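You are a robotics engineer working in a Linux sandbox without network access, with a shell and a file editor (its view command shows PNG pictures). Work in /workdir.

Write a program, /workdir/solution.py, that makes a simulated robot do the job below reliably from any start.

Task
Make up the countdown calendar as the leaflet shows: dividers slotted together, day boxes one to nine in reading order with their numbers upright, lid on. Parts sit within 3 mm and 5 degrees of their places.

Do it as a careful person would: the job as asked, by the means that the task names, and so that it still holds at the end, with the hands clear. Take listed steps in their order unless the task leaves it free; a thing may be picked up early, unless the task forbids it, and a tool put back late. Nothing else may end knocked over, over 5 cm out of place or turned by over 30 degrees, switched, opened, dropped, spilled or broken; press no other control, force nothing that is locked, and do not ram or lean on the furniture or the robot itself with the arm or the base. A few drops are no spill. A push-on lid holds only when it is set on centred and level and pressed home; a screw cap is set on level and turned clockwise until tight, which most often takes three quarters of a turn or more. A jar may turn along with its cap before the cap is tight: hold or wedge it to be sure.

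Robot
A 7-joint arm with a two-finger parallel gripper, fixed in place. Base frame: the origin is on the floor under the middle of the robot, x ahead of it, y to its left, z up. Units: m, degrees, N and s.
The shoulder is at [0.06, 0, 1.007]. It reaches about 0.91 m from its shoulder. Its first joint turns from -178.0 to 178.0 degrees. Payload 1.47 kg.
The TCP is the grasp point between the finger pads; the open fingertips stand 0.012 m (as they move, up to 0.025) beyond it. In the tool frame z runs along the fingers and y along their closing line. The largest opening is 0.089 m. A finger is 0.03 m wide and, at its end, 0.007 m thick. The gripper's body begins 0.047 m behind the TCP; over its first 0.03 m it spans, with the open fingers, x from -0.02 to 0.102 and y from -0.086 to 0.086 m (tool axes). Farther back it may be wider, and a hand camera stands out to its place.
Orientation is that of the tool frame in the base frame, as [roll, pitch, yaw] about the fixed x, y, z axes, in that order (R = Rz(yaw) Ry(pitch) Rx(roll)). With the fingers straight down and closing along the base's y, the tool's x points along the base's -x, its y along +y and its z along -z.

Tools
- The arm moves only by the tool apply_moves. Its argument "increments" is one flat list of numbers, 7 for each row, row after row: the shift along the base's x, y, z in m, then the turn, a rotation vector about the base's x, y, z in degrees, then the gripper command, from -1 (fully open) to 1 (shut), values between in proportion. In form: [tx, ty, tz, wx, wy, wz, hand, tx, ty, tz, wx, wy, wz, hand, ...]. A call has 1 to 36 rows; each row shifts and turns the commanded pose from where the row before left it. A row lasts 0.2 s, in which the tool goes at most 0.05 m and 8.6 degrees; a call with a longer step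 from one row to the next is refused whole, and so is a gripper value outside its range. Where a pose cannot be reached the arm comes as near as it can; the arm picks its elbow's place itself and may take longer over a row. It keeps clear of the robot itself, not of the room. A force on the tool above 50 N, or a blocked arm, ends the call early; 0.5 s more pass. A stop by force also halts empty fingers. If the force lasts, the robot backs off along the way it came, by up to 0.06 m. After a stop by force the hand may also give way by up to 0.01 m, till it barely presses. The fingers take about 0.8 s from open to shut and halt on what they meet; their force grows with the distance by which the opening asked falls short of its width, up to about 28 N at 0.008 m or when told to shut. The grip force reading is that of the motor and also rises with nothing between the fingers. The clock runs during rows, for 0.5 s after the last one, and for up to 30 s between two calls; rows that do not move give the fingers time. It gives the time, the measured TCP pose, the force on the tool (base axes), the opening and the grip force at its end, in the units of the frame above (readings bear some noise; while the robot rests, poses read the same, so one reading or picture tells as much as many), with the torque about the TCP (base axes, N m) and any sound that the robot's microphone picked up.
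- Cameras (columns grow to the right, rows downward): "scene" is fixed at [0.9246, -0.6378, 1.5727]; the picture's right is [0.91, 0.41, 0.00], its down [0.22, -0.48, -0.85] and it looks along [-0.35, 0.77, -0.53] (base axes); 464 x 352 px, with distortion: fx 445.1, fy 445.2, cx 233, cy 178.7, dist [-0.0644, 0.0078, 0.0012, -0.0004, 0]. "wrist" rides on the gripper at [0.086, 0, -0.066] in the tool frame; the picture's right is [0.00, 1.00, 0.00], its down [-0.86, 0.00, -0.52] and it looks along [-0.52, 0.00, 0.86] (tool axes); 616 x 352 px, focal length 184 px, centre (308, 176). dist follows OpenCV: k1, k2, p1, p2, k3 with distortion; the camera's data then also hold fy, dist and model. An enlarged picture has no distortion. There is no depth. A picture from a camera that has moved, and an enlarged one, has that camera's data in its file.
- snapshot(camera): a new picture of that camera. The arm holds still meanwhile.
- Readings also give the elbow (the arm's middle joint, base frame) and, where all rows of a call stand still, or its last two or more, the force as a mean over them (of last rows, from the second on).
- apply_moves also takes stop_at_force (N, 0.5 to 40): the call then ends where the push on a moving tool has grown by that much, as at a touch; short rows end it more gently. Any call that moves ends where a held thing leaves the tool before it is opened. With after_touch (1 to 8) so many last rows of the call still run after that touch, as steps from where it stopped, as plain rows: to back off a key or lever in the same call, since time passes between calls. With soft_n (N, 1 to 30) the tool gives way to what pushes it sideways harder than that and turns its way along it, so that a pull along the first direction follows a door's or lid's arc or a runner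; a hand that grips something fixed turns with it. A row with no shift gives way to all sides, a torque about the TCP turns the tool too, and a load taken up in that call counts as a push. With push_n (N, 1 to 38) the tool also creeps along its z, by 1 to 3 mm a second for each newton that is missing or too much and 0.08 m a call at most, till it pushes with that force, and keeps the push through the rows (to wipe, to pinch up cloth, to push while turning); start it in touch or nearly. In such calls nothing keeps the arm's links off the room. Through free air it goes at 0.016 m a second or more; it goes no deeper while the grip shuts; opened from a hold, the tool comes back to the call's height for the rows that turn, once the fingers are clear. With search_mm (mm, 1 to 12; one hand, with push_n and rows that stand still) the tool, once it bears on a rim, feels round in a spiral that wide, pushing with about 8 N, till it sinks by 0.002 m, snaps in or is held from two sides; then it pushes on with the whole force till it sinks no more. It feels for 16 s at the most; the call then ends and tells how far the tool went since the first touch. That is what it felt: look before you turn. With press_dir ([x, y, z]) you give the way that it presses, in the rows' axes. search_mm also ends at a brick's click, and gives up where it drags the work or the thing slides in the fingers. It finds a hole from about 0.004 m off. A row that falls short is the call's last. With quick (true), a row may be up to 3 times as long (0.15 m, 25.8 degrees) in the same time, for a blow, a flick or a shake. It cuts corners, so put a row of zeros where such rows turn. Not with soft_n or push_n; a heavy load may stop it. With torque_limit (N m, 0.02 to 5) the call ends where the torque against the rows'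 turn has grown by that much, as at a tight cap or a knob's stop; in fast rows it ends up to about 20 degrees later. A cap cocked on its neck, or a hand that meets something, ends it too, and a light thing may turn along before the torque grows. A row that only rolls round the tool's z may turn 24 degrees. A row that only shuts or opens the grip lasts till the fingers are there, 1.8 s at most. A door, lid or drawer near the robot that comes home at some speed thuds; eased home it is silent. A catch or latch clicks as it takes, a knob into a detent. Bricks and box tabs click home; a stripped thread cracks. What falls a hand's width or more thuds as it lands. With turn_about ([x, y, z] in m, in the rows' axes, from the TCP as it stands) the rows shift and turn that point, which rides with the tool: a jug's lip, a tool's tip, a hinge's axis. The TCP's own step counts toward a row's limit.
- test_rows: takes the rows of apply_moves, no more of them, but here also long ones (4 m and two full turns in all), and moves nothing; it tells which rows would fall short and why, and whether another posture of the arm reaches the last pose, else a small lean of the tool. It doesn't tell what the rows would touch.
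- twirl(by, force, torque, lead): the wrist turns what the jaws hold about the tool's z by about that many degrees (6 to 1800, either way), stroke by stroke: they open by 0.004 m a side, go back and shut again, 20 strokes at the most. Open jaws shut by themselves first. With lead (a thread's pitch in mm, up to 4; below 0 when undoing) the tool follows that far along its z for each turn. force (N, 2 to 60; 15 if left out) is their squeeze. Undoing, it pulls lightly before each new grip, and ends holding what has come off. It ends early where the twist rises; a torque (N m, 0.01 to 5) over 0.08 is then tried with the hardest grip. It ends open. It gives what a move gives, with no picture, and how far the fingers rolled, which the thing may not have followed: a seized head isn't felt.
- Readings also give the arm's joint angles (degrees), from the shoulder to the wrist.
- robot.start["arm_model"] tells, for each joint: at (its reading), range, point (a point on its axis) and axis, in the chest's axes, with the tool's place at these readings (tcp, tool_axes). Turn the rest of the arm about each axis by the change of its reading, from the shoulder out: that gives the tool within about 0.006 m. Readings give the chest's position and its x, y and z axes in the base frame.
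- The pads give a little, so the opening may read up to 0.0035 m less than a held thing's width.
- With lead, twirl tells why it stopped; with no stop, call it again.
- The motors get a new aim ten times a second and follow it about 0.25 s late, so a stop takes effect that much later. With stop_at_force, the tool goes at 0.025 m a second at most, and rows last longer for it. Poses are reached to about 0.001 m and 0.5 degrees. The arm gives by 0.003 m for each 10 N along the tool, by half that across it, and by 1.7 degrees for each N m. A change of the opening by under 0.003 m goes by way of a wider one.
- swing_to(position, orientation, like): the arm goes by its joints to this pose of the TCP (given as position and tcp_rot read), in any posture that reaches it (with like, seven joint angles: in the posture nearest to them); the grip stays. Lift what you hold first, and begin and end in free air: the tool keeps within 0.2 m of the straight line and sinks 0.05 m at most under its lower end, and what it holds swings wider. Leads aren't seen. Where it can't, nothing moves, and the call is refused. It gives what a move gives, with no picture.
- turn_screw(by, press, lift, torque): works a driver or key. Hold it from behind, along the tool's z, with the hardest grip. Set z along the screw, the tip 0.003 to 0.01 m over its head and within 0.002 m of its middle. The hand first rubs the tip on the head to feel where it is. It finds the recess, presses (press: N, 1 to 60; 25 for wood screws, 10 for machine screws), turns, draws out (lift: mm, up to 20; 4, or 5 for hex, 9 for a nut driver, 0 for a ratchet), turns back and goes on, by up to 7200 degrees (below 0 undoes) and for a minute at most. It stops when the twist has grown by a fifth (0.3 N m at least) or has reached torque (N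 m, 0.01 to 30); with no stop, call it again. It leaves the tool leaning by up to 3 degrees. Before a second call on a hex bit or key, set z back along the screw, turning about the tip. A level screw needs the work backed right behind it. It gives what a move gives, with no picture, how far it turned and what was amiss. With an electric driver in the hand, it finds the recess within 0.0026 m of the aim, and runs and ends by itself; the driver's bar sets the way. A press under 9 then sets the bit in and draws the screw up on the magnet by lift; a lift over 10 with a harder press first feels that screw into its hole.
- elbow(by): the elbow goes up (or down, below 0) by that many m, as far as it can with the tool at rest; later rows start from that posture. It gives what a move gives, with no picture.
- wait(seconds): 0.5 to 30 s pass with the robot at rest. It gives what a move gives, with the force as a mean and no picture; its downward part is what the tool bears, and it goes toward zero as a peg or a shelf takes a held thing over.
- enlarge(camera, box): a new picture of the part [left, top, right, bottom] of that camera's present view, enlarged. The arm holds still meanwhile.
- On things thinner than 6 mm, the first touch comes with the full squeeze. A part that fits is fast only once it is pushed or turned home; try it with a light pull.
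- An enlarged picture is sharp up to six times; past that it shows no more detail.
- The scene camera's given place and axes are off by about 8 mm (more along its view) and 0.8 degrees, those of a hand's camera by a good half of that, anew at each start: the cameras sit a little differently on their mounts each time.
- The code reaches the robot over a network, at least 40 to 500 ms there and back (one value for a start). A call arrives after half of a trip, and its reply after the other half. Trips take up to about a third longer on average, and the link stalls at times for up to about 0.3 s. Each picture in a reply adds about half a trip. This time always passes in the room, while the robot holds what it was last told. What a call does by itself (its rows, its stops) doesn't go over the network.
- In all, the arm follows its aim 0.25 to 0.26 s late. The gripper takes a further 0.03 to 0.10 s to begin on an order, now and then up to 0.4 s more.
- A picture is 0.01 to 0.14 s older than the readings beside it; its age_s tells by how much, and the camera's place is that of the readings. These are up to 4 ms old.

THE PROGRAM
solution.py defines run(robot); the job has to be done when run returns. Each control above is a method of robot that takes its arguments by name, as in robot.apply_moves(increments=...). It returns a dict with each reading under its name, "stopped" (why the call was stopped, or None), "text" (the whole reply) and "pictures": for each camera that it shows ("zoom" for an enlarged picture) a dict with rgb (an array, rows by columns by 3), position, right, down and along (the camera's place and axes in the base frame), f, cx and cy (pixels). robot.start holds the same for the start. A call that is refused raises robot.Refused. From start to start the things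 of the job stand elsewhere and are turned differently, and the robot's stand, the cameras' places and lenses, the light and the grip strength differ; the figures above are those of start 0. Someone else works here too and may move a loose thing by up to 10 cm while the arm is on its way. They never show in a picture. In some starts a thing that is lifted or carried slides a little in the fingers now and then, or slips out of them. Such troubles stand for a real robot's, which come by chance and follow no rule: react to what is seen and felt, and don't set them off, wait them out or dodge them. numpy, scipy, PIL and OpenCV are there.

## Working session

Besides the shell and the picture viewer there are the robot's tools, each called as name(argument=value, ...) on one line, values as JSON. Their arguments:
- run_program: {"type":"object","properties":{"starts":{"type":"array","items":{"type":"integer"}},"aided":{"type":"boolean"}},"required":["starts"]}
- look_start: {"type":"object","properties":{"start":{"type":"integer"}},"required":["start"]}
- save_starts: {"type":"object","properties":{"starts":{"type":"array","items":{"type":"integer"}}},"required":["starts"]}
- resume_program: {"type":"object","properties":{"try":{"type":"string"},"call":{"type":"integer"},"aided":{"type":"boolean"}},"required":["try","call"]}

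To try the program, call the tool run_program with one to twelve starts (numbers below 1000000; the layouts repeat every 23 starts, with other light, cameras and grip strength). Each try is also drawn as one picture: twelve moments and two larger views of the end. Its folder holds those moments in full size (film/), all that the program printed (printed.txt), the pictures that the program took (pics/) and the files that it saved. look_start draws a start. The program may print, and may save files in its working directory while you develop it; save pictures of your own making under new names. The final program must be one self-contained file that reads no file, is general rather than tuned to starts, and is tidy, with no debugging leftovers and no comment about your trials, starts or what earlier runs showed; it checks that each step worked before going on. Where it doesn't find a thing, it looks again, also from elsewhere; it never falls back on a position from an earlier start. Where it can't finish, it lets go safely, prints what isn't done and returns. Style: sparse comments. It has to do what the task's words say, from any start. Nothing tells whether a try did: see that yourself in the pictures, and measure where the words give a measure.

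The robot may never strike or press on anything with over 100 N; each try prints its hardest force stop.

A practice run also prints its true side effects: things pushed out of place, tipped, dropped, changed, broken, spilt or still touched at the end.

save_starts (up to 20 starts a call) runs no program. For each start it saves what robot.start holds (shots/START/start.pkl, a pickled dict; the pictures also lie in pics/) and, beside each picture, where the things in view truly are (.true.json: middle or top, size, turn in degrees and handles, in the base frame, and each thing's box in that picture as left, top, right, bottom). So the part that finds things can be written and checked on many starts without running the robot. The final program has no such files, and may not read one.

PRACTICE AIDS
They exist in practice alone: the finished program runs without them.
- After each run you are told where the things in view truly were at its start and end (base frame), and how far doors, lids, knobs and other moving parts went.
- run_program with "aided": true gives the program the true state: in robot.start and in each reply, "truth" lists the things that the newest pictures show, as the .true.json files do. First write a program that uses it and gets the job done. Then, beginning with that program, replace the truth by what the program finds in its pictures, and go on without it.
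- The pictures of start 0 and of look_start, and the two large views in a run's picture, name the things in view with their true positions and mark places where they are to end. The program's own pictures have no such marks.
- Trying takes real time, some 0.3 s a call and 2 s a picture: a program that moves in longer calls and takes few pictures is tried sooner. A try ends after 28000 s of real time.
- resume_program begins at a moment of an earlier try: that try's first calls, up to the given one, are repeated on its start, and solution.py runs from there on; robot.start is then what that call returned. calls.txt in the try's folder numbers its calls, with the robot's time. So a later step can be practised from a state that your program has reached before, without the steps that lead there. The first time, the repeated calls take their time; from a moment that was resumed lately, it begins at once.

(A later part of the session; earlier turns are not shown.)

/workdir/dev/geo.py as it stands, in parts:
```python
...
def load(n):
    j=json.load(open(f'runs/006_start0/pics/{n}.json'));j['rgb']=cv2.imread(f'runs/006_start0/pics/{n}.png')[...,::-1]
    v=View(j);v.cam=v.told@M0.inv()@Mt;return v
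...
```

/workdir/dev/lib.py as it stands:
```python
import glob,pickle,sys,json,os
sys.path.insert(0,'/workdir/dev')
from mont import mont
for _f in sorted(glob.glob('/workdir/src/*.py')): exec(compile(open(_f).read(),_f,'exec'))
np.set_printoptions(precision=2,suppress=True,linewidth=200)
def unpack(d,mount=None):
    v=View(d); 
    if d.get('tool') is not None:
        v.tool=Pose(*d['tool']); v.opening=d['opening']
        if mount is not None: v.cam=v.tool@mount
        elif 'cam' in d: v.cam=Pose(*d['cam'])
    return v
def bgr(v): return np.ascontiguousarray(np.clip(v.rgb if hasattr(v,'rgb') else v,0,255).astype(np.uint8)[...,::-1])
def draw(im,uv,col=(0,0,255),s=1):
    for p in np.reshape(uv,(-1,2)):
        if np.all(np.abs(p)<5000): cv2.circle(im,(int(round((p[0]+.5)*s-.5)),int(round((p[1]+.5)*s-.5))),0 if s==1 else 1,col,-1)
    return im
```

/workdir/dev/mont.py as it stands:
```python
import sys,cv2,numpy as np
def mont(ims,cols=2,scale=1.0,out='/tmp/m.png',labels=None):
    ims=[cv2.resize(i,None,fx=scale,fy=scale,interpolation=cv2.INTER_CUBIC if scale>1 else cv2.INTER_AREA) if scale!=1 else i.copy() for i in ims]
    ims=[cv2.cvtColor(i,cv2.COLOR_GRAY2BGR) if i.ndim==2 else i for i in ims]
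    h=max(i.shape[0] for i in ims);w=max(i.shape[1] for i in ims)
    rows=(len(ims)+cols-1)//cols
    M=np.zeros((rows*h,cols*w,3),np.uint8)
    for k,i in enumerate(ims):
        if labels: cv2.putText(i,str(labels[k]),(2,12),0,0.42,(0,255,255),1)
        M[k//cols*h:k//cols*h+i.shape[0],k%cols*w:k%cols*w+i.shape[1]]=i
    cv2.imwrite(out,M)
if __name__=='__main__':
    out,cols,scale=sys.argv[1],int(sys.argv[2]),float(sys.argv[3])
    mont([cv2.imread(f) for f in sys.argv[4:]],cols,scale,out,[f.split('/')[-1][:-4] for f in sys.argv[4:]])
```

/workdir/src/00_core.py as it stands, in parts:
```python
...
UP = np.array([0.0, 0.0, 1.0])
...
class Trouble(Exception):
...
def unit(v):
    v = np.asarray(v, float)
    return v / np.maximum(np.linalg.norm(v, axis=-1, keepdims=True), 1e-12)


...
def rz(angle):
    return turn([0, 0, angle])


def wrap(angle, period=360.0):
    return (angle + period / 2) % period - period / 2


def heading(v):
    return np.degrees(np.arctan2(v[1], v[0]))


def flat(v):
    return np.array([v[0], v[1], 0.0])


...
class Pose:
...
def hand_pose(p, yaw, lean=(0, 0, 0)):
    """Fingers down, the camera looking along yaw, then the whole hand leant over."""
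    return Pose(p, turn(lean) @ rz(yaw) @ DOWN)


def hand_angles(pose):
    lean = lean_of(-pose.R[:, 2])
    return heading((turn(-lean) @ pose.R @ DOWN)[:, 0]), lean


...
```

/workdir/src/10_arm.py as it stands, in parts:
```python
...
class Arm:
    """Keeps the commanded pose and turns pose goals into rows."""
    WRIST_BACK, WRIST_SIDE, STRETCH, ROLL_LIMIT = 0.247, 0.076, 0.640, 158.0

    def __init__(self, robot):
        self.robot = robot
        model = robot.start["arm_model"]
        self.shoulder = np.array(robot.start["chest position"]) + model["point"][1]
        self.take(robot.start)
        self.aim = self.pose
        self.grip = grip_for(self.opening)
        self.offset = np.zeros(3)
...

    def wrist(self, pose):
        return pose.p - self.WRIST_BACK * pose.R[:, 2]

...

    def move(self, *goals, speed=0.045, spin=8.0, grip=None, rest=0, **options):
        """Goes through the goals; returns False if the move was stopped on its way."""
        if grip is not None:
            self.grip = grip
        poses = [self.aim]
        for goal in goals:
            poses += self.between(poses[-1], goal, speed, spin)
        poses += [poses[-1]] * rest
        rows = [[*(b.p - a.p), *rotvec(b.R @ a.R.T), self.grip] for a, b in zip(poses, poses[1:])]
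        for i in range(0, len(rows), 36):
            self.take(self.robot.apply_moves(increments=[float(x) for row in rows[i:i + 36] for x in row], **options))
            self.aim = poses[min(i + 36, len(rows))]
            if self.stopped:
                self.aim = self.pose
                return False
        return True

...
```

View /tmp/m.png

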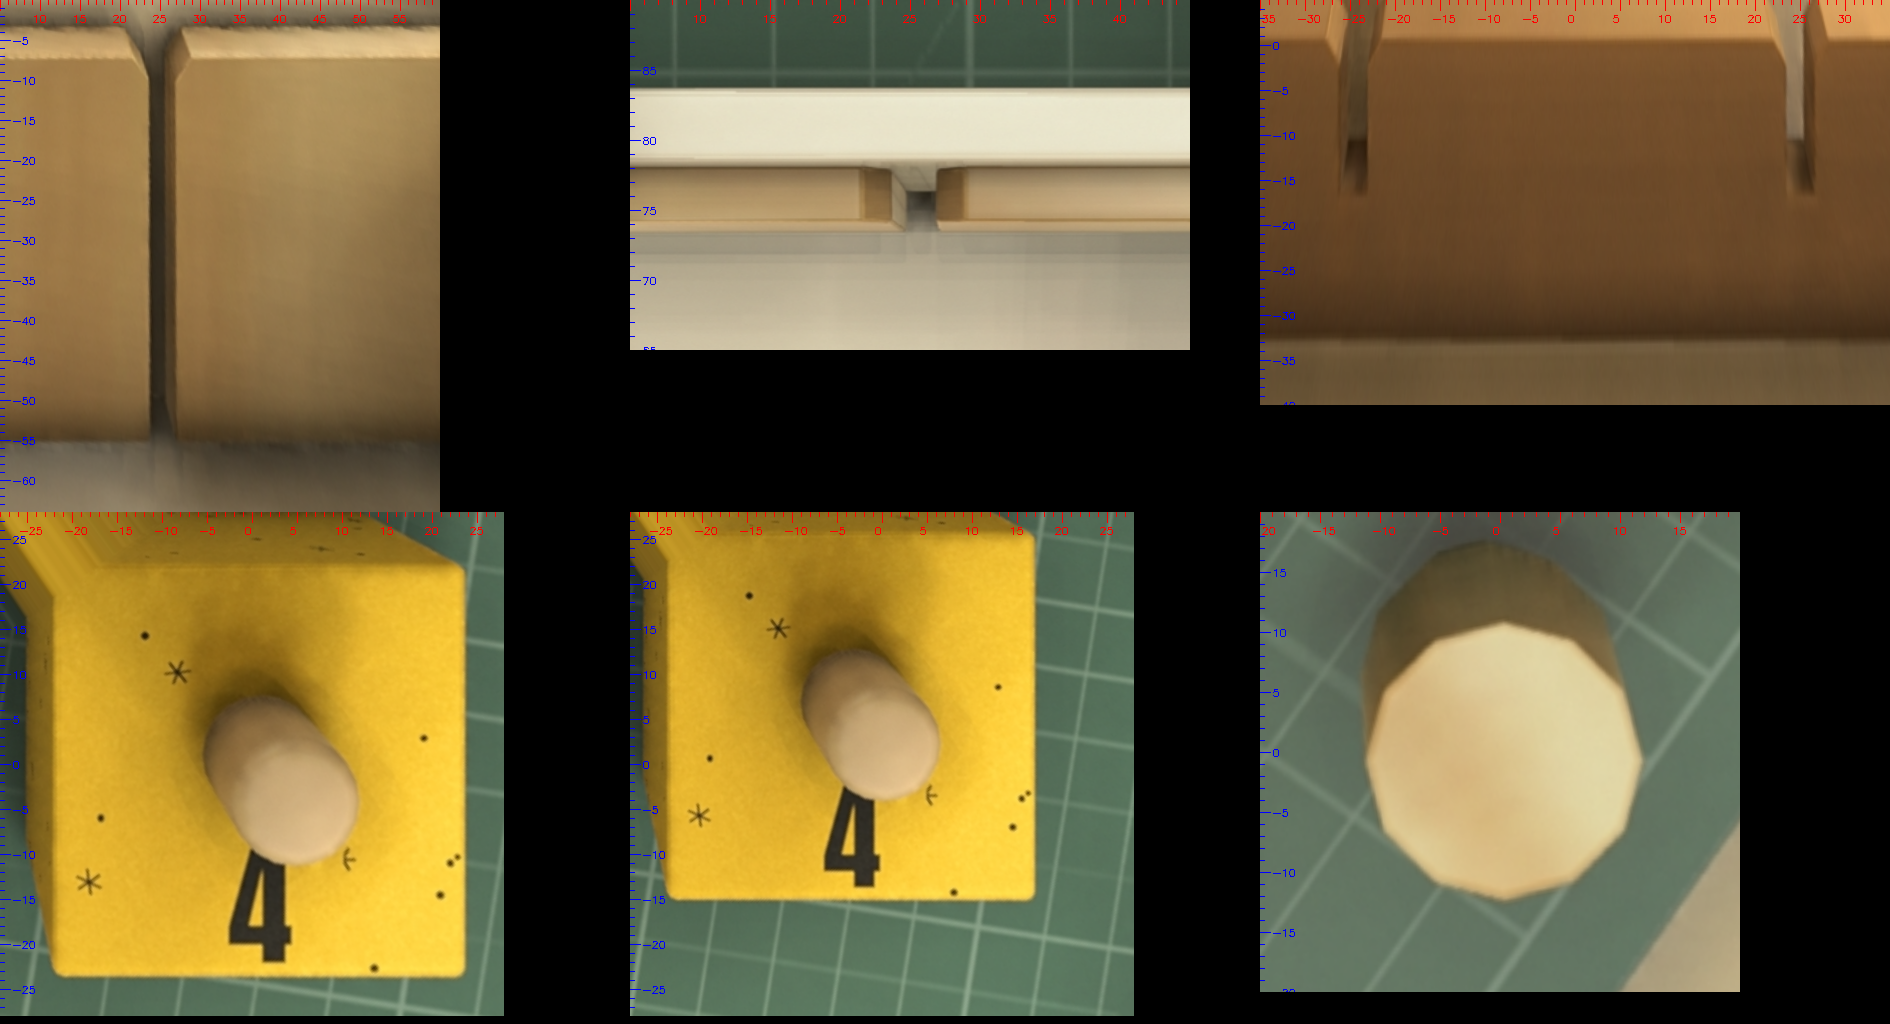

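```bash
cd /workdir; python3 - <<'EOF'
s=open('src/10_arm.py').read()
a=s.index("    def wrist(self, pose):"); b=s.index("    def move(self")
s=s[:a]+'''    def posture(self, pose):
        """With the elbow up: the distance from shoulder to wrist, the wrist's bend and the last joint's angle."""
        z = pose.R[:, 2]
        flange = pose.p - self.WRIST_BACK * z - self.shoulder
        forearm = unit(flat(flange)) - 0.5 * UP
        for _ in range(4):
            side = unit(forearm - (forearm @ z) * z)
            wrist = flange - self.WRIST_SIDE * side
            stretch = np.linalg.norm(wrist)
            cosine = (self.FOREARM ** 2 + stretch ** 2 - self.UPPER_ARM ** 2) / (2 * self.FOREARM * stretch)
            pitch = np.arcsin(wrist[2] / stretch) - np.arccos(min(cosine, 1)) - self.FOREARM_SKEW
            forearm = unit(flat(wrist)) * np.cos(pitch) + UP * np.sin(pitch)
        return stretch, np.degrees(np.arccos(forearm @ z)), -heading(pose.R.T @ side)

    def roll(self, pose):
        return self.posture(pose)[2]

    def reaches(self, pose):
        stretch, bend, roll = self.posture(pose)
        return 0.27 <= stretch <= self.STRETCH and bend >= 22 and abs(roll) <= self.ROLL_LIMIT

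    def outward(self, point):
        return unit(flat(point - self.shoulder))

    def vantage(self, point, distance, rolls=range(-150, 151, 30)):
        """A pose within reach from which the hand camera sees the point from above."""
        out = self.outward(point)
        now = self.roll(self.aim)
        options = []
        for roll in rolls:
            for lean in (0, 10, 20, 30, 40):
                R = hand_pose(point, heading(out) - 180 - roll, -lean * np.cross(UP, out)).R
                for forward, sideways in ((12, 0), (2, 0), (22, 0), (12, -20), (12, 20)):
                    ray = R @ unit([-np.tan(np.radians(forward)), np.tan(np.radians(sideways)), 1])
                    slant = np.degrees(np.arccos(-ray[2]))
                    cost = abs(slant - 12) + 0.3 * lean + 0.05 * abs(roll - now) + 0.2 * abs(sideways)
                    options.append((cost, Pose(point - distance * ray - R @ self.mount.p, R)))
        for _, pose in sorted(options, key=lambda option: option[0]):
            if self.reaches(pose):
                return pose
        raise Trouble("no viewpoint within reach")

    def between(self, a, b, speed, spin):
        """Poses from a to b, turning the way that the last joint allows."""
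        (yaw_a, lean_a), (yaw_b, lean_b) = hand_angles(a), hand_angles(b)
        swing = wrap(heading(b.p - self.shoulder) - heading(a.p - self.shoulder))
        rough = swing - (self.roll(b) - self.roll(a))
        change = rough + wrap(yaw_b - yaw_a - rough)
        n = int(np.ceil(max(np.linalg.norm(b.p - a.p) / speed,
                            (abs(change) + np.linalg.norm(lean_b - lean_a)) / spin, 1e-3)))
        return [hand_pose(a.p + t * (b.p - a.p), yaw_a + t * change, lean_a + t * (lean_b - lean_a))
                for t in np.arange(1, n + 1) / n]

'''+s[b:]
s=s.replace("    WRIST_BACK, WRIST_SIDE, STRETCH, ROLL_LIMIT = 0.247, 0.076, 0.640, 158.0\n","    UPPER_ARM, FOREARM, FOREARM_SKEW, WRIST_BACK, WRIST_SIDE = 0.2977, 0.3511, 0.2225, 0.247, 0.076\n    STRETCH, ROLL_LIMIT = 0.641, 158.0\n")
open('src/10_arm.py','w').write(s)
EOF
cat > dev/collect2.py <<'EOF'

import pickle
def pack(v,tag):
    return dict(tag=tag,rgb=v.rgb.astype(np.uint8),f=v.f[0],cx=v.centre[0]+.5,cy=v.centre[1]+.5,position=v.told.p,right=v.told.R[:,0],down=v.told.R[:,1],along=v.told.R[:,2],tool=(v.tool.p,v.tool.R),opening=v.opening)
def run(robot):
    arm=Arm(robot); data=[]; out=open('log.txt','w')
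    T={}
    def note(r):
        for t in r['truth']: T[(t['name'],tuple(t['centre']))]=t
    note(robot.start)
    def go(g,**k):
        arm.move(g,grip=1,rest=1,**k)
        print(np.round(arm.posture(g),3),arm.reading['joint angles'],arm.stopped,np.round((arm.pose.p-g.p)*1000,1),file=out)
    def look(tag,pts=None):
        data.append(pack(arm.look(pts),tag)); note(robot.wait(seconds=0.5)); data[-1]['truth']=robot.wait(seconds=0.5)['truth']
    get=lambda n:[t for t in T.values() if t['name']==n]
    d=get('divider'); yaw=d[0]['yaw']; ex,ey=rz(yaw)[:,0],rz(yaw)[:,1]
    y=np.array([np.array(t['centre'])@ey for t in d])
    mid=(np.array(d[0]['centre'])@ex+0.215)*ex+(y.min()-0.005)*ey
    for s in (-0.28,0,0.28):
        eye=mid+s*ex-0.02*ey+1.10*UP
        R=hand_pose(eye,heading(ey)-180,-25*np.cross(UP,ey)).R
        go(Pose(eye-R@arm.mount.p,R)); look('survey')
    case=get('calendar case')[0]
    c=np.array(case['centre']); c[2]=0.81
    az=heading(c-arm.shoulder)
    rim=Pose(c,rz(case['yaw']))([[x,y,0] for x in (-.1,.1) for y in (-.1,.1)])
    for roll,h,tilt,off in [(0,0.16,0,0.04),(60,0.14,-18,-0.03),(140,0.10,0,0.02),(60,0.09,0,0.02),(-60,0.14,-18,-0.03),(-140,0.10,0,0.02)]:
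        yaw=az-180-roll
        go(hand_pose(c+h*UP+off*rz(yaw)[:,0],yaw,rz(yaw)[:,1]*tilt))
        look('cal',rim)
    look('finger',arm.pose([[0.015,0,0.025],[0.015,0,0]]))
    rng=np.random.default_rng(int(abs(c[0])*1e4))
    cube=np.array([[x,y,z] for x in (-1,1) for y in (-1,1) for z in (-1,1)])
    things=[('box',np.array(t['centre']),0.19,0.045) for t in get('day box')]+[('rack',np.mean([t['centre'] for t in get('divider')],0),0.22,0.11)]+[('lid',np.array(t['centre']),0.22,0.12) for t in get('calendar lid')]
    things.sort(key=lambda t:t[1]@ex)
    for tag,p,dist,half in things:
        q=p+rng.normal(0,0.004,3)*[1,1,0]
        r=rng.choice(range(-120,121,30))
        try: g=arm.vantage(q,dist,rolls=[r-30,r,r+30])
        except Trouble: g=arm.vantage(q,dist)
        if np.linalg.norm(g.p-arm.aim.p)>0.1: go(Pose((g.p+arm.aim.p)/2+0.02*UP,arm.aim.R)) if False else None
        go(g); look(tag,q+cube*[half,half,0.02]); data[-1]['at']=p
    pickle.dump(dict(views=data,truth=list(T.values()),start=robot.start,mount=(arm.told_mount.p,arm.told_mount.R)),open('data.pkl','wb'))
EOF
cat src/00_core.py src/10_arm.py dev/collect2.py > solution.py
```

```text
(no output)
```

run_program(starts=[1,3,6,8,11,12,15,17], aided=true)

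```text
start 1: the program ran to its end; ended at 109 s after 83 calls; force stops 0; side effects: none; picture: runs/010_start1/film.png
truly, at the start (base frame, m): calendar case middle [0.392, 0.491, 0.779], turned -45.0 degrees; divider middle [0.258, 0.661, 0.771], turned -45.0 degrees; divider middle [0.315, 0.718, 0.771], turned -45.0 degrees; divider middle [0.23, 0.633, 0.771], turned -45.0 degrees; divider middle [0.286, 0.689, 0.771], turned -45.0 degrees; day box middle [0.508, 0.146, 0.77], turned -52.0 degrees; day box middle [0.026, 0.708, 0.767], turned 151.0 degrees; day box middle [0.597, 0.119, 0.767], turned 146.0 degrees; day box middle [0.679, 0.209, 0.768], turned -115.0 degrees; day box middle [0.291, 0.396, 0.77], turned -4.0 degrees; day box middle [0.088, 0.569, 0.77], turned 30.0 degrees; day box middle [0.372, 0.284, 0.77], turned -130.0 degrees; day box middle [0.204, 0.792, 0.77], turned 177.0 degrees; calendar lid middle [0.632, 0.365, 0.76], turned -46.0 degrees
truly, at the end (base frame, m): calendar case middle [0.392, 0.491, 0.779], turned -45.0 degrees; divider middle [0.258, 0.661, 0.771], turned -45.0 degrees; divider middle [0.315, 0.718, 0.771], turned -45.0 degrees; divider middle [0.23, 0.633, 0.771], turned -45.0 degrees; divider middle [0.286, 0.689, 0.771], turned -45.0 degrees; day box middle [0.508, 0.146, 0.77], turned -52.0 degrees; day box middle [0.026, 0.708, 0.767], turned 151.0 degrees; day box middle [0.597, 0.119, 0.767], turned 146.0 degrees; day box middle [0.679, 0.209, 0.768], turned -115.0 degrees; day box middle [0.291, 0.396, 0.77], turned -4.0 degrees; day box middle [0.088, 0.569, 0.77], turned 30.0 degrees; day box middle [0.372, 0.284, 0.77], turned -130.0 degrees; day box middle [0.204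, 0.792, 0.77], turned 177.0 degrees; calendar lid middle [0.632, 0.365, 0.76], turned -46.0 degrees; project board middle [0.378, 0.477, 0.744], turned -45.0 degrees; napkin middle [0.857, -0.089, 0.761]

start 3: the program ran to its end; ended at 112 s after 83 calls; force stops 0; side effects: none; picture: runs/010_start3/film.png
truly, at the start (base frame, m): calendar case middle [0.286, 0.456, 0.779], turned -45.0 degrees; divider middle [0.152, 0.626, 0.771], turned -45.0 degrees; divider middle [0.209, 0.682, 0.771], turned -45.0 degrees; divider middle [0.124, 0.598, 0.771], turned -45.0 degrees; divider middle [0.18, 0.654, 0.771], turned -45.0 degrees; day box middle [0.185, 0.323, 0.77], turned -161.0 degrees; day box middle [0.142, 0.788, 0.77], turned 105.0 degrees; day box middle [0.54, 0.389, 0.77], turned 160.0 degrees; day box middle [0.054, 0.526, 0.77], turned 82.0 degrees; day box middle [0.307, 0.256, 0.77], turned 148.0 degrees; day box middle [0.446, 0.293, 0.77], turned -129.0 degrees; day box middle [-0.049, 0.606, 0.77], turned 168.0 degrees; day box middle [0.378, 0.581, 0.768], turned 101.0 degrees; day box middle [0.007, 0.771, 0.767], turned -85.0 degrees; calendar lid middle [0.505, 0.117, 0.76], turned 6.0 degrees; project board middle [0.272, 0.442, 0.744], turned -45.0 degrees
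truly, at the end (base frame, m): calendar case middle [0.286, 0.456, 0.779], turned -45.0 degrees; divider middle [0.152, 0.626, 0.771], turned -45.0 degrees; divider middle [0.209, 0.682, 0.771], turned -45.0 degrees; divider middle [0.124, 0.598, 0.771], turned -45.0 degrees; divider middle [0.18, 0.654, 0.771], turned -45.0 degrees; day box middle [0.185, 0.323, 0.77], turned -161.0 degrees; day box middle [0.142, 0.788, 0.77], turned 105.0 degrees; day box middle [0.54, 0.389, 0.77], turned 160.0 degrees; day box middle [0.054, 0.526, 0.77], turned 82.0 degrees; day box middle [0.307, 0.256, 0.77], turned 148.0 degrees; day box middle [0.446, 0.293, 0.77], turned -129.0 degrees; day box middle [-0.049, 0.606, 0.77], turned 168.0 degrees; day box middle [0.378, 0.581, 0.768], turned 101.0 degrees; day box middle [0.007, 0.771, 0.767], turned -85.0 degrees; calendar lid middle [0.505, 0.117, 0.76], turned 6.0 degrees; napkin middle [0.751, -0.125, 0.761]

start 6: the program ran to its end; ended at 115 s after 83 calls; force stops 0; side effects: none; picture: runs/010_start6/film.png
truly, at the start (base frame, m): calendar case middle [0.354, 0.295, 0.779], turned -44.0 degrees; divider middle [0.258, 0.59, 0.771], turned -45.0 degrees; divider middle [0.315, 0.647, 0.771], turned -45.0 degrees; divider middle [0.23, 0.562, 0.771], turned -45.0 degrees; divider middle [0.286, 0.619, 0.771], turned -45.0 degrees; day box middle [0.232, 0.368, 0.77], turned -157.0 degrees; day box middle [0.007, 0.534, 0.768], turned 126.0 degrees; day box middle [0.624, 0.334, 0.77], turned -69.0 degrees; day box middle [0.171, 0.419, 0.77], turned 37.0 degrees; day box middle [0.569, 0.093, 0.77], turned -149.0 degrees; day box middle [0.512, 0.521, 0.768], turned 88.0 degrees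; day box middle [0.101, 0.559, 0.77], turned -48.0 degrees; day box middle [0.521, 0.36, 0.77], turned -166.0 degrees; day box middle [0.141, 0.699, 0.77], turned 126.0 degrees; calendar lid middle [0.706, 0.185, 0.76], turned 1.0 degrees
truly, at the end (base frame, m): calendar case middle [0.354, 0.295, 0.779], turned -44.0 degrees; divider middle [0.258, 0.59, 0.771], turned -45.0 degrees; divider middle [0.315, 0.647, 0.771], turned -45.0 degrees; divider middle [0.23, 0.562, 0.771], turned -45.0 degrees; divider middle [0.286, 0.619, 0.771], turned -45.0 degrees; day box middle [0.232, 0.368, 0.77], turned -157.0 degrees; day box middle [0.007, 0.534, 0.768], turned 126.0 degrees; day box middle [0.624, 0.334, 0.77], turned -69.0 degrees; day box middle [0.171, 0.419, 0.77], turned 37.0 degrees; day box middle [0.569, 0.093, 0.77], turned -149.0 degrees; day box middle [0.512, 0.521, 0.768], turned 88.0 degrees; day box middle [0.101, 0.559, 0.77], turned -48.0 degrees; day box middle [0.521, 0.36, 0.77], turned -166.0 degrees; day box middle [0.141, 0.699, 0.77], turned 126.0 degrees; calendar lid middle [0.706, 0.185, 0.76], turned 1.0 degrees; napkin middle [0.857, -0.16, 0.761]

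start 8: the program ran to its end; ended at 113 s after 83 calls; force stops 0; side effects: none; picture: runs/010_start8/film.png
truly, at the start (base frame, m): calendar case middle [0.286, 0.456, 0.779], turned -45.0 degrees; divider middle [0.152, 0.626, 0.771], turned -45.0 degrees; divider middle [0.209, 0.682, 0.771], turned -45.0 degrees; divider middle [0.124, 0.598, 0.771], turned -45.0 degrees; divider middle [0.18, 0.654, 0.771], turned -45.0 degrees; day box middle [0.421, 0.337, 0.77], turned 62.0 degrees; day box middle [0.018, 0.68, 0.77], turned -63.0 degrees; day box middle [0.349, 0.609, 0.768], turned -178.0 degrees; day box middle [0.305, 0.281, 0.77], turned -84.0 degrees; day box middle [0.484, 0.113, 0.77], turned -173.0 degrees; day box middle [0.473, 0.238, 0.77], turned -141.0 degrees; day box middle [0.04, 0.472, 0.77], turned -16.0 degrees; day box middle [0.383, 0.218, 0.77], turned 25.0 degrees; day box middle [0.083, 0.774, 0.77], turned -6.0 degrees; calendar lid middle [0.586, 0.305, 0.76], turned 129.0 degrees; card stand middle [0.166, 0.64, 0.758], turned -45.0 degrees
truly, at the end (base frame, m): calendar case middle [0.286, 0.456, 0.779], turned -45.0 degrees; divider middle [0.152, 0.626, 0.771], turned -45.0 degrees; divider middle [0.209, 0.682, 0.771], turned -45.0 degrees; divider middle [0.124, 0.598, 0.771], turned -45.0 degrees; divider middle [0.18, 0.654, 0.771], turned -45.0 degrees; day box middle [0.421, 0.337, 0.77], turned 62.0 degrees; day box middle [0.349, 0.609, 0.768], turned -178.0 degrees; day box middle [0.305, 0.281, 0.77], turned -84.0 degrees; day box middle [0.484, 0.113, 0.77], turned -173.0 degrees; day box middle [0.473, 0.238, 0.77], turned -141.0 degrees; day box middle [0.04, 0.472,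 0.77], turned -16.0 degrees; day box middle [0.383, 0.218, 0.77], turned 25.0 degrees; day box middle [0.083, 0.774, 0.77], turned -6.0 degrees; calendar lid middle [0.586, 0.305, 0.76], turned 129.0 degrees; napkin middle [0.751, -0.125, 0.761]; project board middle [0.272, 0.442, 0.744], turned -45.0 degrees

start 11: the program ran to its end; ended at 130 s after 83 calls; force stops 0; side effects: none; picture: runs/010_start11/film.png
truly, at the start (base frame, m): calendar case middle [0.332, 0.397, 0.779], turned 126.0 degrees; divider middle [0.258, 0.587, 0.771], turned -44.0 degrees; divider middle [0.314, 0.644, 0.771], turned -44.0 degrees; divider middle [0.23, 0.558, 0.771], turned -44.0 degrees; divider middle [0.286, 0.616, 0.771], turned -44.0 degrees; day box middle [0.403, 0.148, 0.769], turned 4.0 degrees; day box middle [0.171, 0.684, 0.77], turned 49.0 degrees; day box middle [0.453, 0.54, 0.77], turned 146.0 degrees; day box middle [0.502, 0.333, 0.77], turned 37.0 degrees; day box middle [0.499, 0.117, 0.77], turned -131.0 degrees; day box middle [0.584, 0.403, 0.77], turned 71.0 degrees; day box middle [0.077, 0.508, 0.77], turned 69.0 degrees; day box middle [0.594, 0.096, 0.77], turned 174.0 degrees; day box middle [0.124, 0.77, 0.762], turned -75.0 degrees; calendar lid middle [0.713, 0.218, 0.76], turned -83.0 degrees; project board middle [0.38, 0.404, 0.744], turned -44.0 degrees
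truly, at the end (base frame, m): calendar case middle [0.332, 0.397, 0.779], turned 126.0 degrees; divider middle [0.258, 0.587, 0.771], turned -44.0 degrees; divider middle [0.314, 0.644, 0.771], turned -44.0 degrees; divider middle [0.23, 0.558, 0.771], turned -44.0 degrees; divider middle [0.286, 0.616, 0.771], turned -44.0 degrees; day box middle [0.403, 0.148, 0.769], turned 4.0 degrees; day box middle [0.171, 0.684, 0.77], turned 49.0 degrees; day box middle [0.453, 0.54, 0.77], turned 146.0 degrees; day box middle [0.502, 0.333, 0.77], turned 37.0 degrees; day box middle [0.499, 0.117, 0.77], turned -131.0 degrees; day box middle [0.584, 0.403, 0.77], turned 71.0 degrees; day box middle [0.077, 0.508, 0.77], turned 69.0 degrees; day box middle [0.594, 0.096, 0.77], turned 174.0 degrees; day box middle [0.124, 0.77, 0.762], turned -75.0 degrees; calendar lid middle [0.713, 0.218, 0.76], turned -83.0 degrees; project board middle [0.38, 0.404, 0.744], turned -44.0 degrees

start 12: the program ran to its end; ended at 103 s after 83 calls; force stops 0; side effects: none; picture: runs/010_start12/film.png
truly, at the start (base frame, m): calendar case middle [0.364, 0.466, 0.779], turned 142.0 degrees; divider middle [0.258, 0.661, 0.771], turned -45.0 degrees; divider middle [0.315, 0.718, 0.771], turned -45.0 degrees; divider middle [0.23, 0.633, 0.771], turned -45.0 degrees; divider middle [0.286, 0.689, 0.771], turned -45.0 degrees; day box middle [0.467, 0.247, 0.77], turned -38.0 degrees; day box middle [0.016, 0.647, 0.77], turned 134.0 degrees; day box middle [0.431, 0.318, 0.77], turned 81.0 degrees; day box middle [0.183, 0.479, 0.77], turned -164.0 degrees; day box middle [0.612, 0.369, 0.77], turned -141.0 degrees; day box middle [0.478, 0.638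, 0.767], turned -118.0 degrees; day box middle [0.083, 0.549, 0.77], turned 18.0 degrees; day box middle [0.607, 0.473, 0.77], turned -46.0 degrees; day box middle [0.11, 0.655, 0.77], turned -90.0 degrees; calendar lid middle [0.653, 0.242, 0.76], turned -134.0 degrees; card stand middle [0.272, 0.675, 0.758], turned -45.0 degrees
truly, at the end (base frame, m): calendar case middle [0.364, 0.466, 0.779], turned 142.0 degrees; divider middle [0.258, 0.661, 0.771], turned -45.0 degrees; divider middle [0.315, 0.718, 0.771], turned -45.0 degrees; divider middle [0.23, 0.633, 0.771], turned -45.0 degrees; divider middle [0.286, 0.689, 0.771], turned -45.0 degrees; day box middle [0.467, 0.247, 0.77], turned -38.0 degrees; day box middle [0.431, 0.318, 0.77], turned 81.0 degrees; day box middle [0.612, 0.369, 0.77], turned -141.0 degrees; day box middle [0.478, 0.638, 0.767], turned -118.0 degrees; day box middle [0.11, 0.655, 0.77], turned -90.0 degrees; calendar lid middle [0.653, 0.242, 0.76], turned -134.0 degrees; project board middle [0.378, 0.477, 0.744], turned -45.0 degrees; napkin middle [0.857, -0.089, 0.761]

start 15: the program ran to its end; ended at 116 s after 83 calls; force stops 0; side effects: none; picture: runs/010_start15/film.png
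truly, at the start (base frame, m): calendar case middle [0.538, 0.067, 0.779], turned -88.0 degrees; divider middle [0.556, 0.283, 0.771], turned -88.0 degrees; divider middle [0.636, 0.285, 0.771], turned -88.0 degrees; divider middle [0.516, 0.281, 0.771], turned -88.0 degrees; divider middle [0.596, 0.284, 0.771], turned -88.0 degrees; day box middle [0.462, -0.086, 0.77], turned 116.0 degrees; day box middle [0.4, 0.469, 0.768], turned 111.0 degrees; day box middle [0.367, 0.13, 0.77], turned 166.0 degrees; day box middle [0.377, 0.243, 0.77], turned -2.0 degrees; day box middle [0.432, -0.195, 0.77], turned 148.0 degrees; day box middle [0.61, -0.09, 0.77], turned -134.0 degrees; day box middle [0.411, 0.33, 0.77], turned 73.0 degrees; day box middle [0.385, -0.019, 0.77], turned 62.0 degrees; day box middle [0.503, 0.453, 0.77], turned 16.0 degrees; calendar lid middle [0.606, -0.305, 0.76], turned -132.0 degrees; project board middle [0.518, 0.066, 0.744], turned -88.0 degrees
truly, at the end (base frame, m): calendar case middle [0.538, 0.067, 0.779], turned -88.0 degrees; divider middle [0.556, 0.283, 0.771], turned -88.0 degrees; divider middle [0.636, 0.285, 0.771], turned -88.0 degrees; divider middle [0.516, 0.281, 0.771], turned -88.0 degrees; divider middle [0.596, 0.284, 0.771], turned -88.0 degrees; day box middle [0.462, -0.086, 0.77], turned 116.0 degrees; day box middle [0.4, 0.469, 0.768], turned 111.0 degrees; day box middle [0.367, 0.13, 0.77], turned 166.0 degrees; day box middle [0.377, 0.243, 0.77], turned -2.0 degrees; day box middle [0.432, -0.195, 0.77], turned 148.0 degrees; day box middle [0.61, -0.09, 0.77], turned -134.0 degrees; day box middle [0.411, 0.33, 0.77], turned 73.0 degrees; day box middle [0.385, -0.019, 0.77], turned 62.0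 degrees; day box middle [0.503, 0.453, 0.77], turned 16.0 degrees; calendar lid middle [0.606, -0.305, 0.76], turned -132.0 degrees; napkin middle [0.443, -0.669, 0.761]

start 17: the program ran to its end; ended at 134 s after 83 calls; force stops 0; side effects: none; picture: runs/010_start17/film.png
truly, at the start (base frame, m): calendar case middle [0.534, 0.209, 0.779], turned -45.0 degrees; divider middle [0.4, 0.378, 0.771], turned -45.0 degrees; divider middle [0.456, 0.435, 0.771], turned -45.0 degrees; divider middle [0.371, 0.35, 0.771], turned -45.0 degrees; divider middle [0.428, 0.407, 0.771], turned -45.0 degrees; day box middle [0.389, 0.089, 0.769], turned -97.0 degrees; day box middle [0.364, 0.518, 0.77], turned 178.0 degrees; day box middle [0.733, 0.197, 0.77], turned 33.0 degrees; day box middle [0.571, 0.391, 0.768], turned -117.0 degrees; day box middle [0.686, -0.184, 0.77], turned 66.0 degrees; day box middle [0.679, 0.274, 0.769], turned 34.0 degrees; day box middle [0.212, 0.407, 0.77], turned -92.0 degrees; day box middle [0.465, 0.044, 0.77], turned -36.0 degrees; day box middle [0.247, 0.508, 0.767], turned -91.0 degrees; calendar lid middle [0.798, 0.038, 0.76], turned 149.0 degrees; card stand middle [0.414, 0.392, 0.758], turned -45.0 degrees
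truly, at the end (base frame, m): calendar case middle [0.534, 0.209, 0.779], turned -45.0 degrees; divider middle [0.4, 0.378, 0.771], turned -45.0 degrees; divider middle [0.456, 0.435, 0.771], turned -45.0 degrees; divider middle [0.371, 0.35, 0.771], turned -45.0 degrees; divider middle [0.428, 0.407, 0.771], turned -45.0 degrees; day box middle [0.389, 0.089, 0.769], turned -97.0 degrees; day box middle [0.364, 0.518, 0.77], turned 178.0 degrees; day box middle [0.733, 0.197, 0.77], turned 33.0 degrees; day box middle [0.571, 0.391, 0.768], turned -117.0 degrees; day box middle [0.686, -0.184, 0.77], turned 66.0 degrees; day box middle [0.679, 0.274, 0.769], turned 34.0 degrees; day box middle [0.212, 0.407, 0.77], turned -92.0 degrees; day box middle [0.465, 0.044, 0.77], turned -36.0 degrees; day box middle [0.247, 0.508, 0.767], turned -91.0 degrees; calendar lid middle [0.798, 0.038, 0.76], turned 149.0 degrees; project board middle [0.52, 0.194, 0.744], turned -45.0 degrees
```

```bash
cd /workdir; cat runs/010_start1/log.txt | cut -c1-120 | sed -n '1,30p'; python3 - <<'EOF'
import sys; sys.path.insert(0,'dev')
from lib import *
ims=[];lab=[]
for s in (1,3,6,8,11,12,15,17):
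    D=pickle.load(open(f'runs/010_start{s}/data.pkl','rb'))
    for d in D['views']:
        if d['tag']=='box': ims.append(np.ascontiguousarray(d['rgb'][:,132:484,::-1]));lab.append(s)
    if s in (1,3,6,8,11,12,15,17): 
        print(s,[(np.round(rz(-[t for t in D['truth'] if t['name']=='project board'][0]['yaw'])@(np.array(t['centre'])-[t for t in D['truth'] if t['name']=='project board'][0]['centre']),3).tolist(),t['yaw']) for t in D['truth'] if t['name']=='leaflet'],[t['size'] for t in D['truth'] if t['name']=='card stand'])
mont(ims,12,0.45,'/tmp/m.png',lab)
EOF
```

```text
[ 0.52  50.209 55.292] [80.7, 17.3, 9.0, 95.9, -25.5, 51.3, 57.3] None [ 0.7  1.8 -0.9]
[ 0.384 35.562 21.812] [63.0, -10.4, -3.3, 131.1, -11.5, 35.6, 22.5] None [-0.1 -1.4 -0.6]
[  0.401  37.322 -31.246] [58.0, -8.3, -33.1, 127.5, 6.8, 36.3, -25.5] None [-1.6  1.2 -1.5]
[ 0.521 67.81  -0.   ] [72.0, 15.9, -18.2, 97.5, 5.3, 67.3, -3.6] None [-1.9 -1.8 -1.3]
[ 0.609 88.659 50.194] [59.7, 41.4, -20.5, 62.1, 26.2, 91.8, 44.4] None [ 0.1  0.  -0.5]
[  0.553  64.24  141.211] [86.8, 35.2, -39.6, 86.0, 23.6, 67.3, 127.3] None [-1.  -1.6 -0.6]
[ 0.526 60.135 61.702] [79.6, 27.2, -26.3, 95.0, 13.3, 61.0, 53.4] None [-1.6 -0.6 -0.9]
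[  0.609  88.659 -50.194] [70.2, 39.8, -10.3, 63.4, -8.1, 88.0, -53.3] None [-0.6  0.1  0.4]
[   0.553   64.24  -141.211] [49.9, 29.3, 6.2, 87.0, -3.4, 63.9, -139.3] None [-1.5 -1.6 -1.2]
[  0.624  74.384 -63.484] [86.2, 51.3, 5.8, 54.6, -4.7, 74.2, -61.5] None [-1.5  1.1 -1.7]
[  0.595  42.82  -64.542] [74.6, 46.6, 2.3, 71.2, -0.9, 42.3, -63.1] None [ 1.4 -2.8 -1.1]
[  0.475  54.367 -32.606] [85.6, 16.1, -0.8, 109.9, 0.4, 54.0, -33.1] None [ 0.2 -2.4 -1.5]
[ 0.629 78.98  63.028] [83.4, 51.3, -16.6, 49.9, 12.9, 80.4, 58.1] None [-0.9  0.8  0.5]
[  0.387  49.387 -65.439] [76.4, -0.2, -4.0, 130.8, 0.1, 49.3, -65.6] None [-0.1 -1.9  0.6]
[  0.401  50.059 -96.066] [64.7, 3.0, -12.0, 127.2, 1.1, 49.9, -96.6] None [ 0.2 -0.  -0.8]
[ 0.37  49.094 96.528] [56.4, -3.2, -8.3, 134.3, -0.6, 48.8, 97.0] None [-0.9 -0.8 -0.6]
[ 0.591 69.517 31.836] [38.5, 39.1, -5.9, 71.6, 4.1, 69.4, 29.7] None [ 0.9  1.1 -2.8]
[ 0.393 49.76  65.336] [38.8, 1.2, -15.8, 129.0, 0.3, 49.8, 65.3] None [-1.   0.2  0.7]
[ 0.576 65.032 63.735] [32.9, 37.9, -15.6, 78.2, 10.4, 65.6, 58.0] None [-0.8 -4.1 -1.3]
[ 0.467 53.405 64.535] [35.2, 15.7, -19.5, 111.8, 6.5, 53.4, 59.7] None [-0.8 -5.   0.9]
1 [] [[0.132, 0.152, 0.02]]
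3 [([-0.008, 0.357, 0.129], -53.0)] [[0.132, 0.152, 0.02]]
6 [] [[0.132, 0.152, 0.02]]
8 [([-0.094, 0.323, 0.129], -44.0)] [[0.132, 0.152, 0.02]]
11 [([0.068, 0.354, 0.129], -47.0)] [[0.132, 0.152, 0.02]]
12 [] [[0.132, 0.152, 0.02]]
15 [] [[0.132, 0.152, 0.02]]
17 [] [[0.132, 0.152, 0.02]]
```

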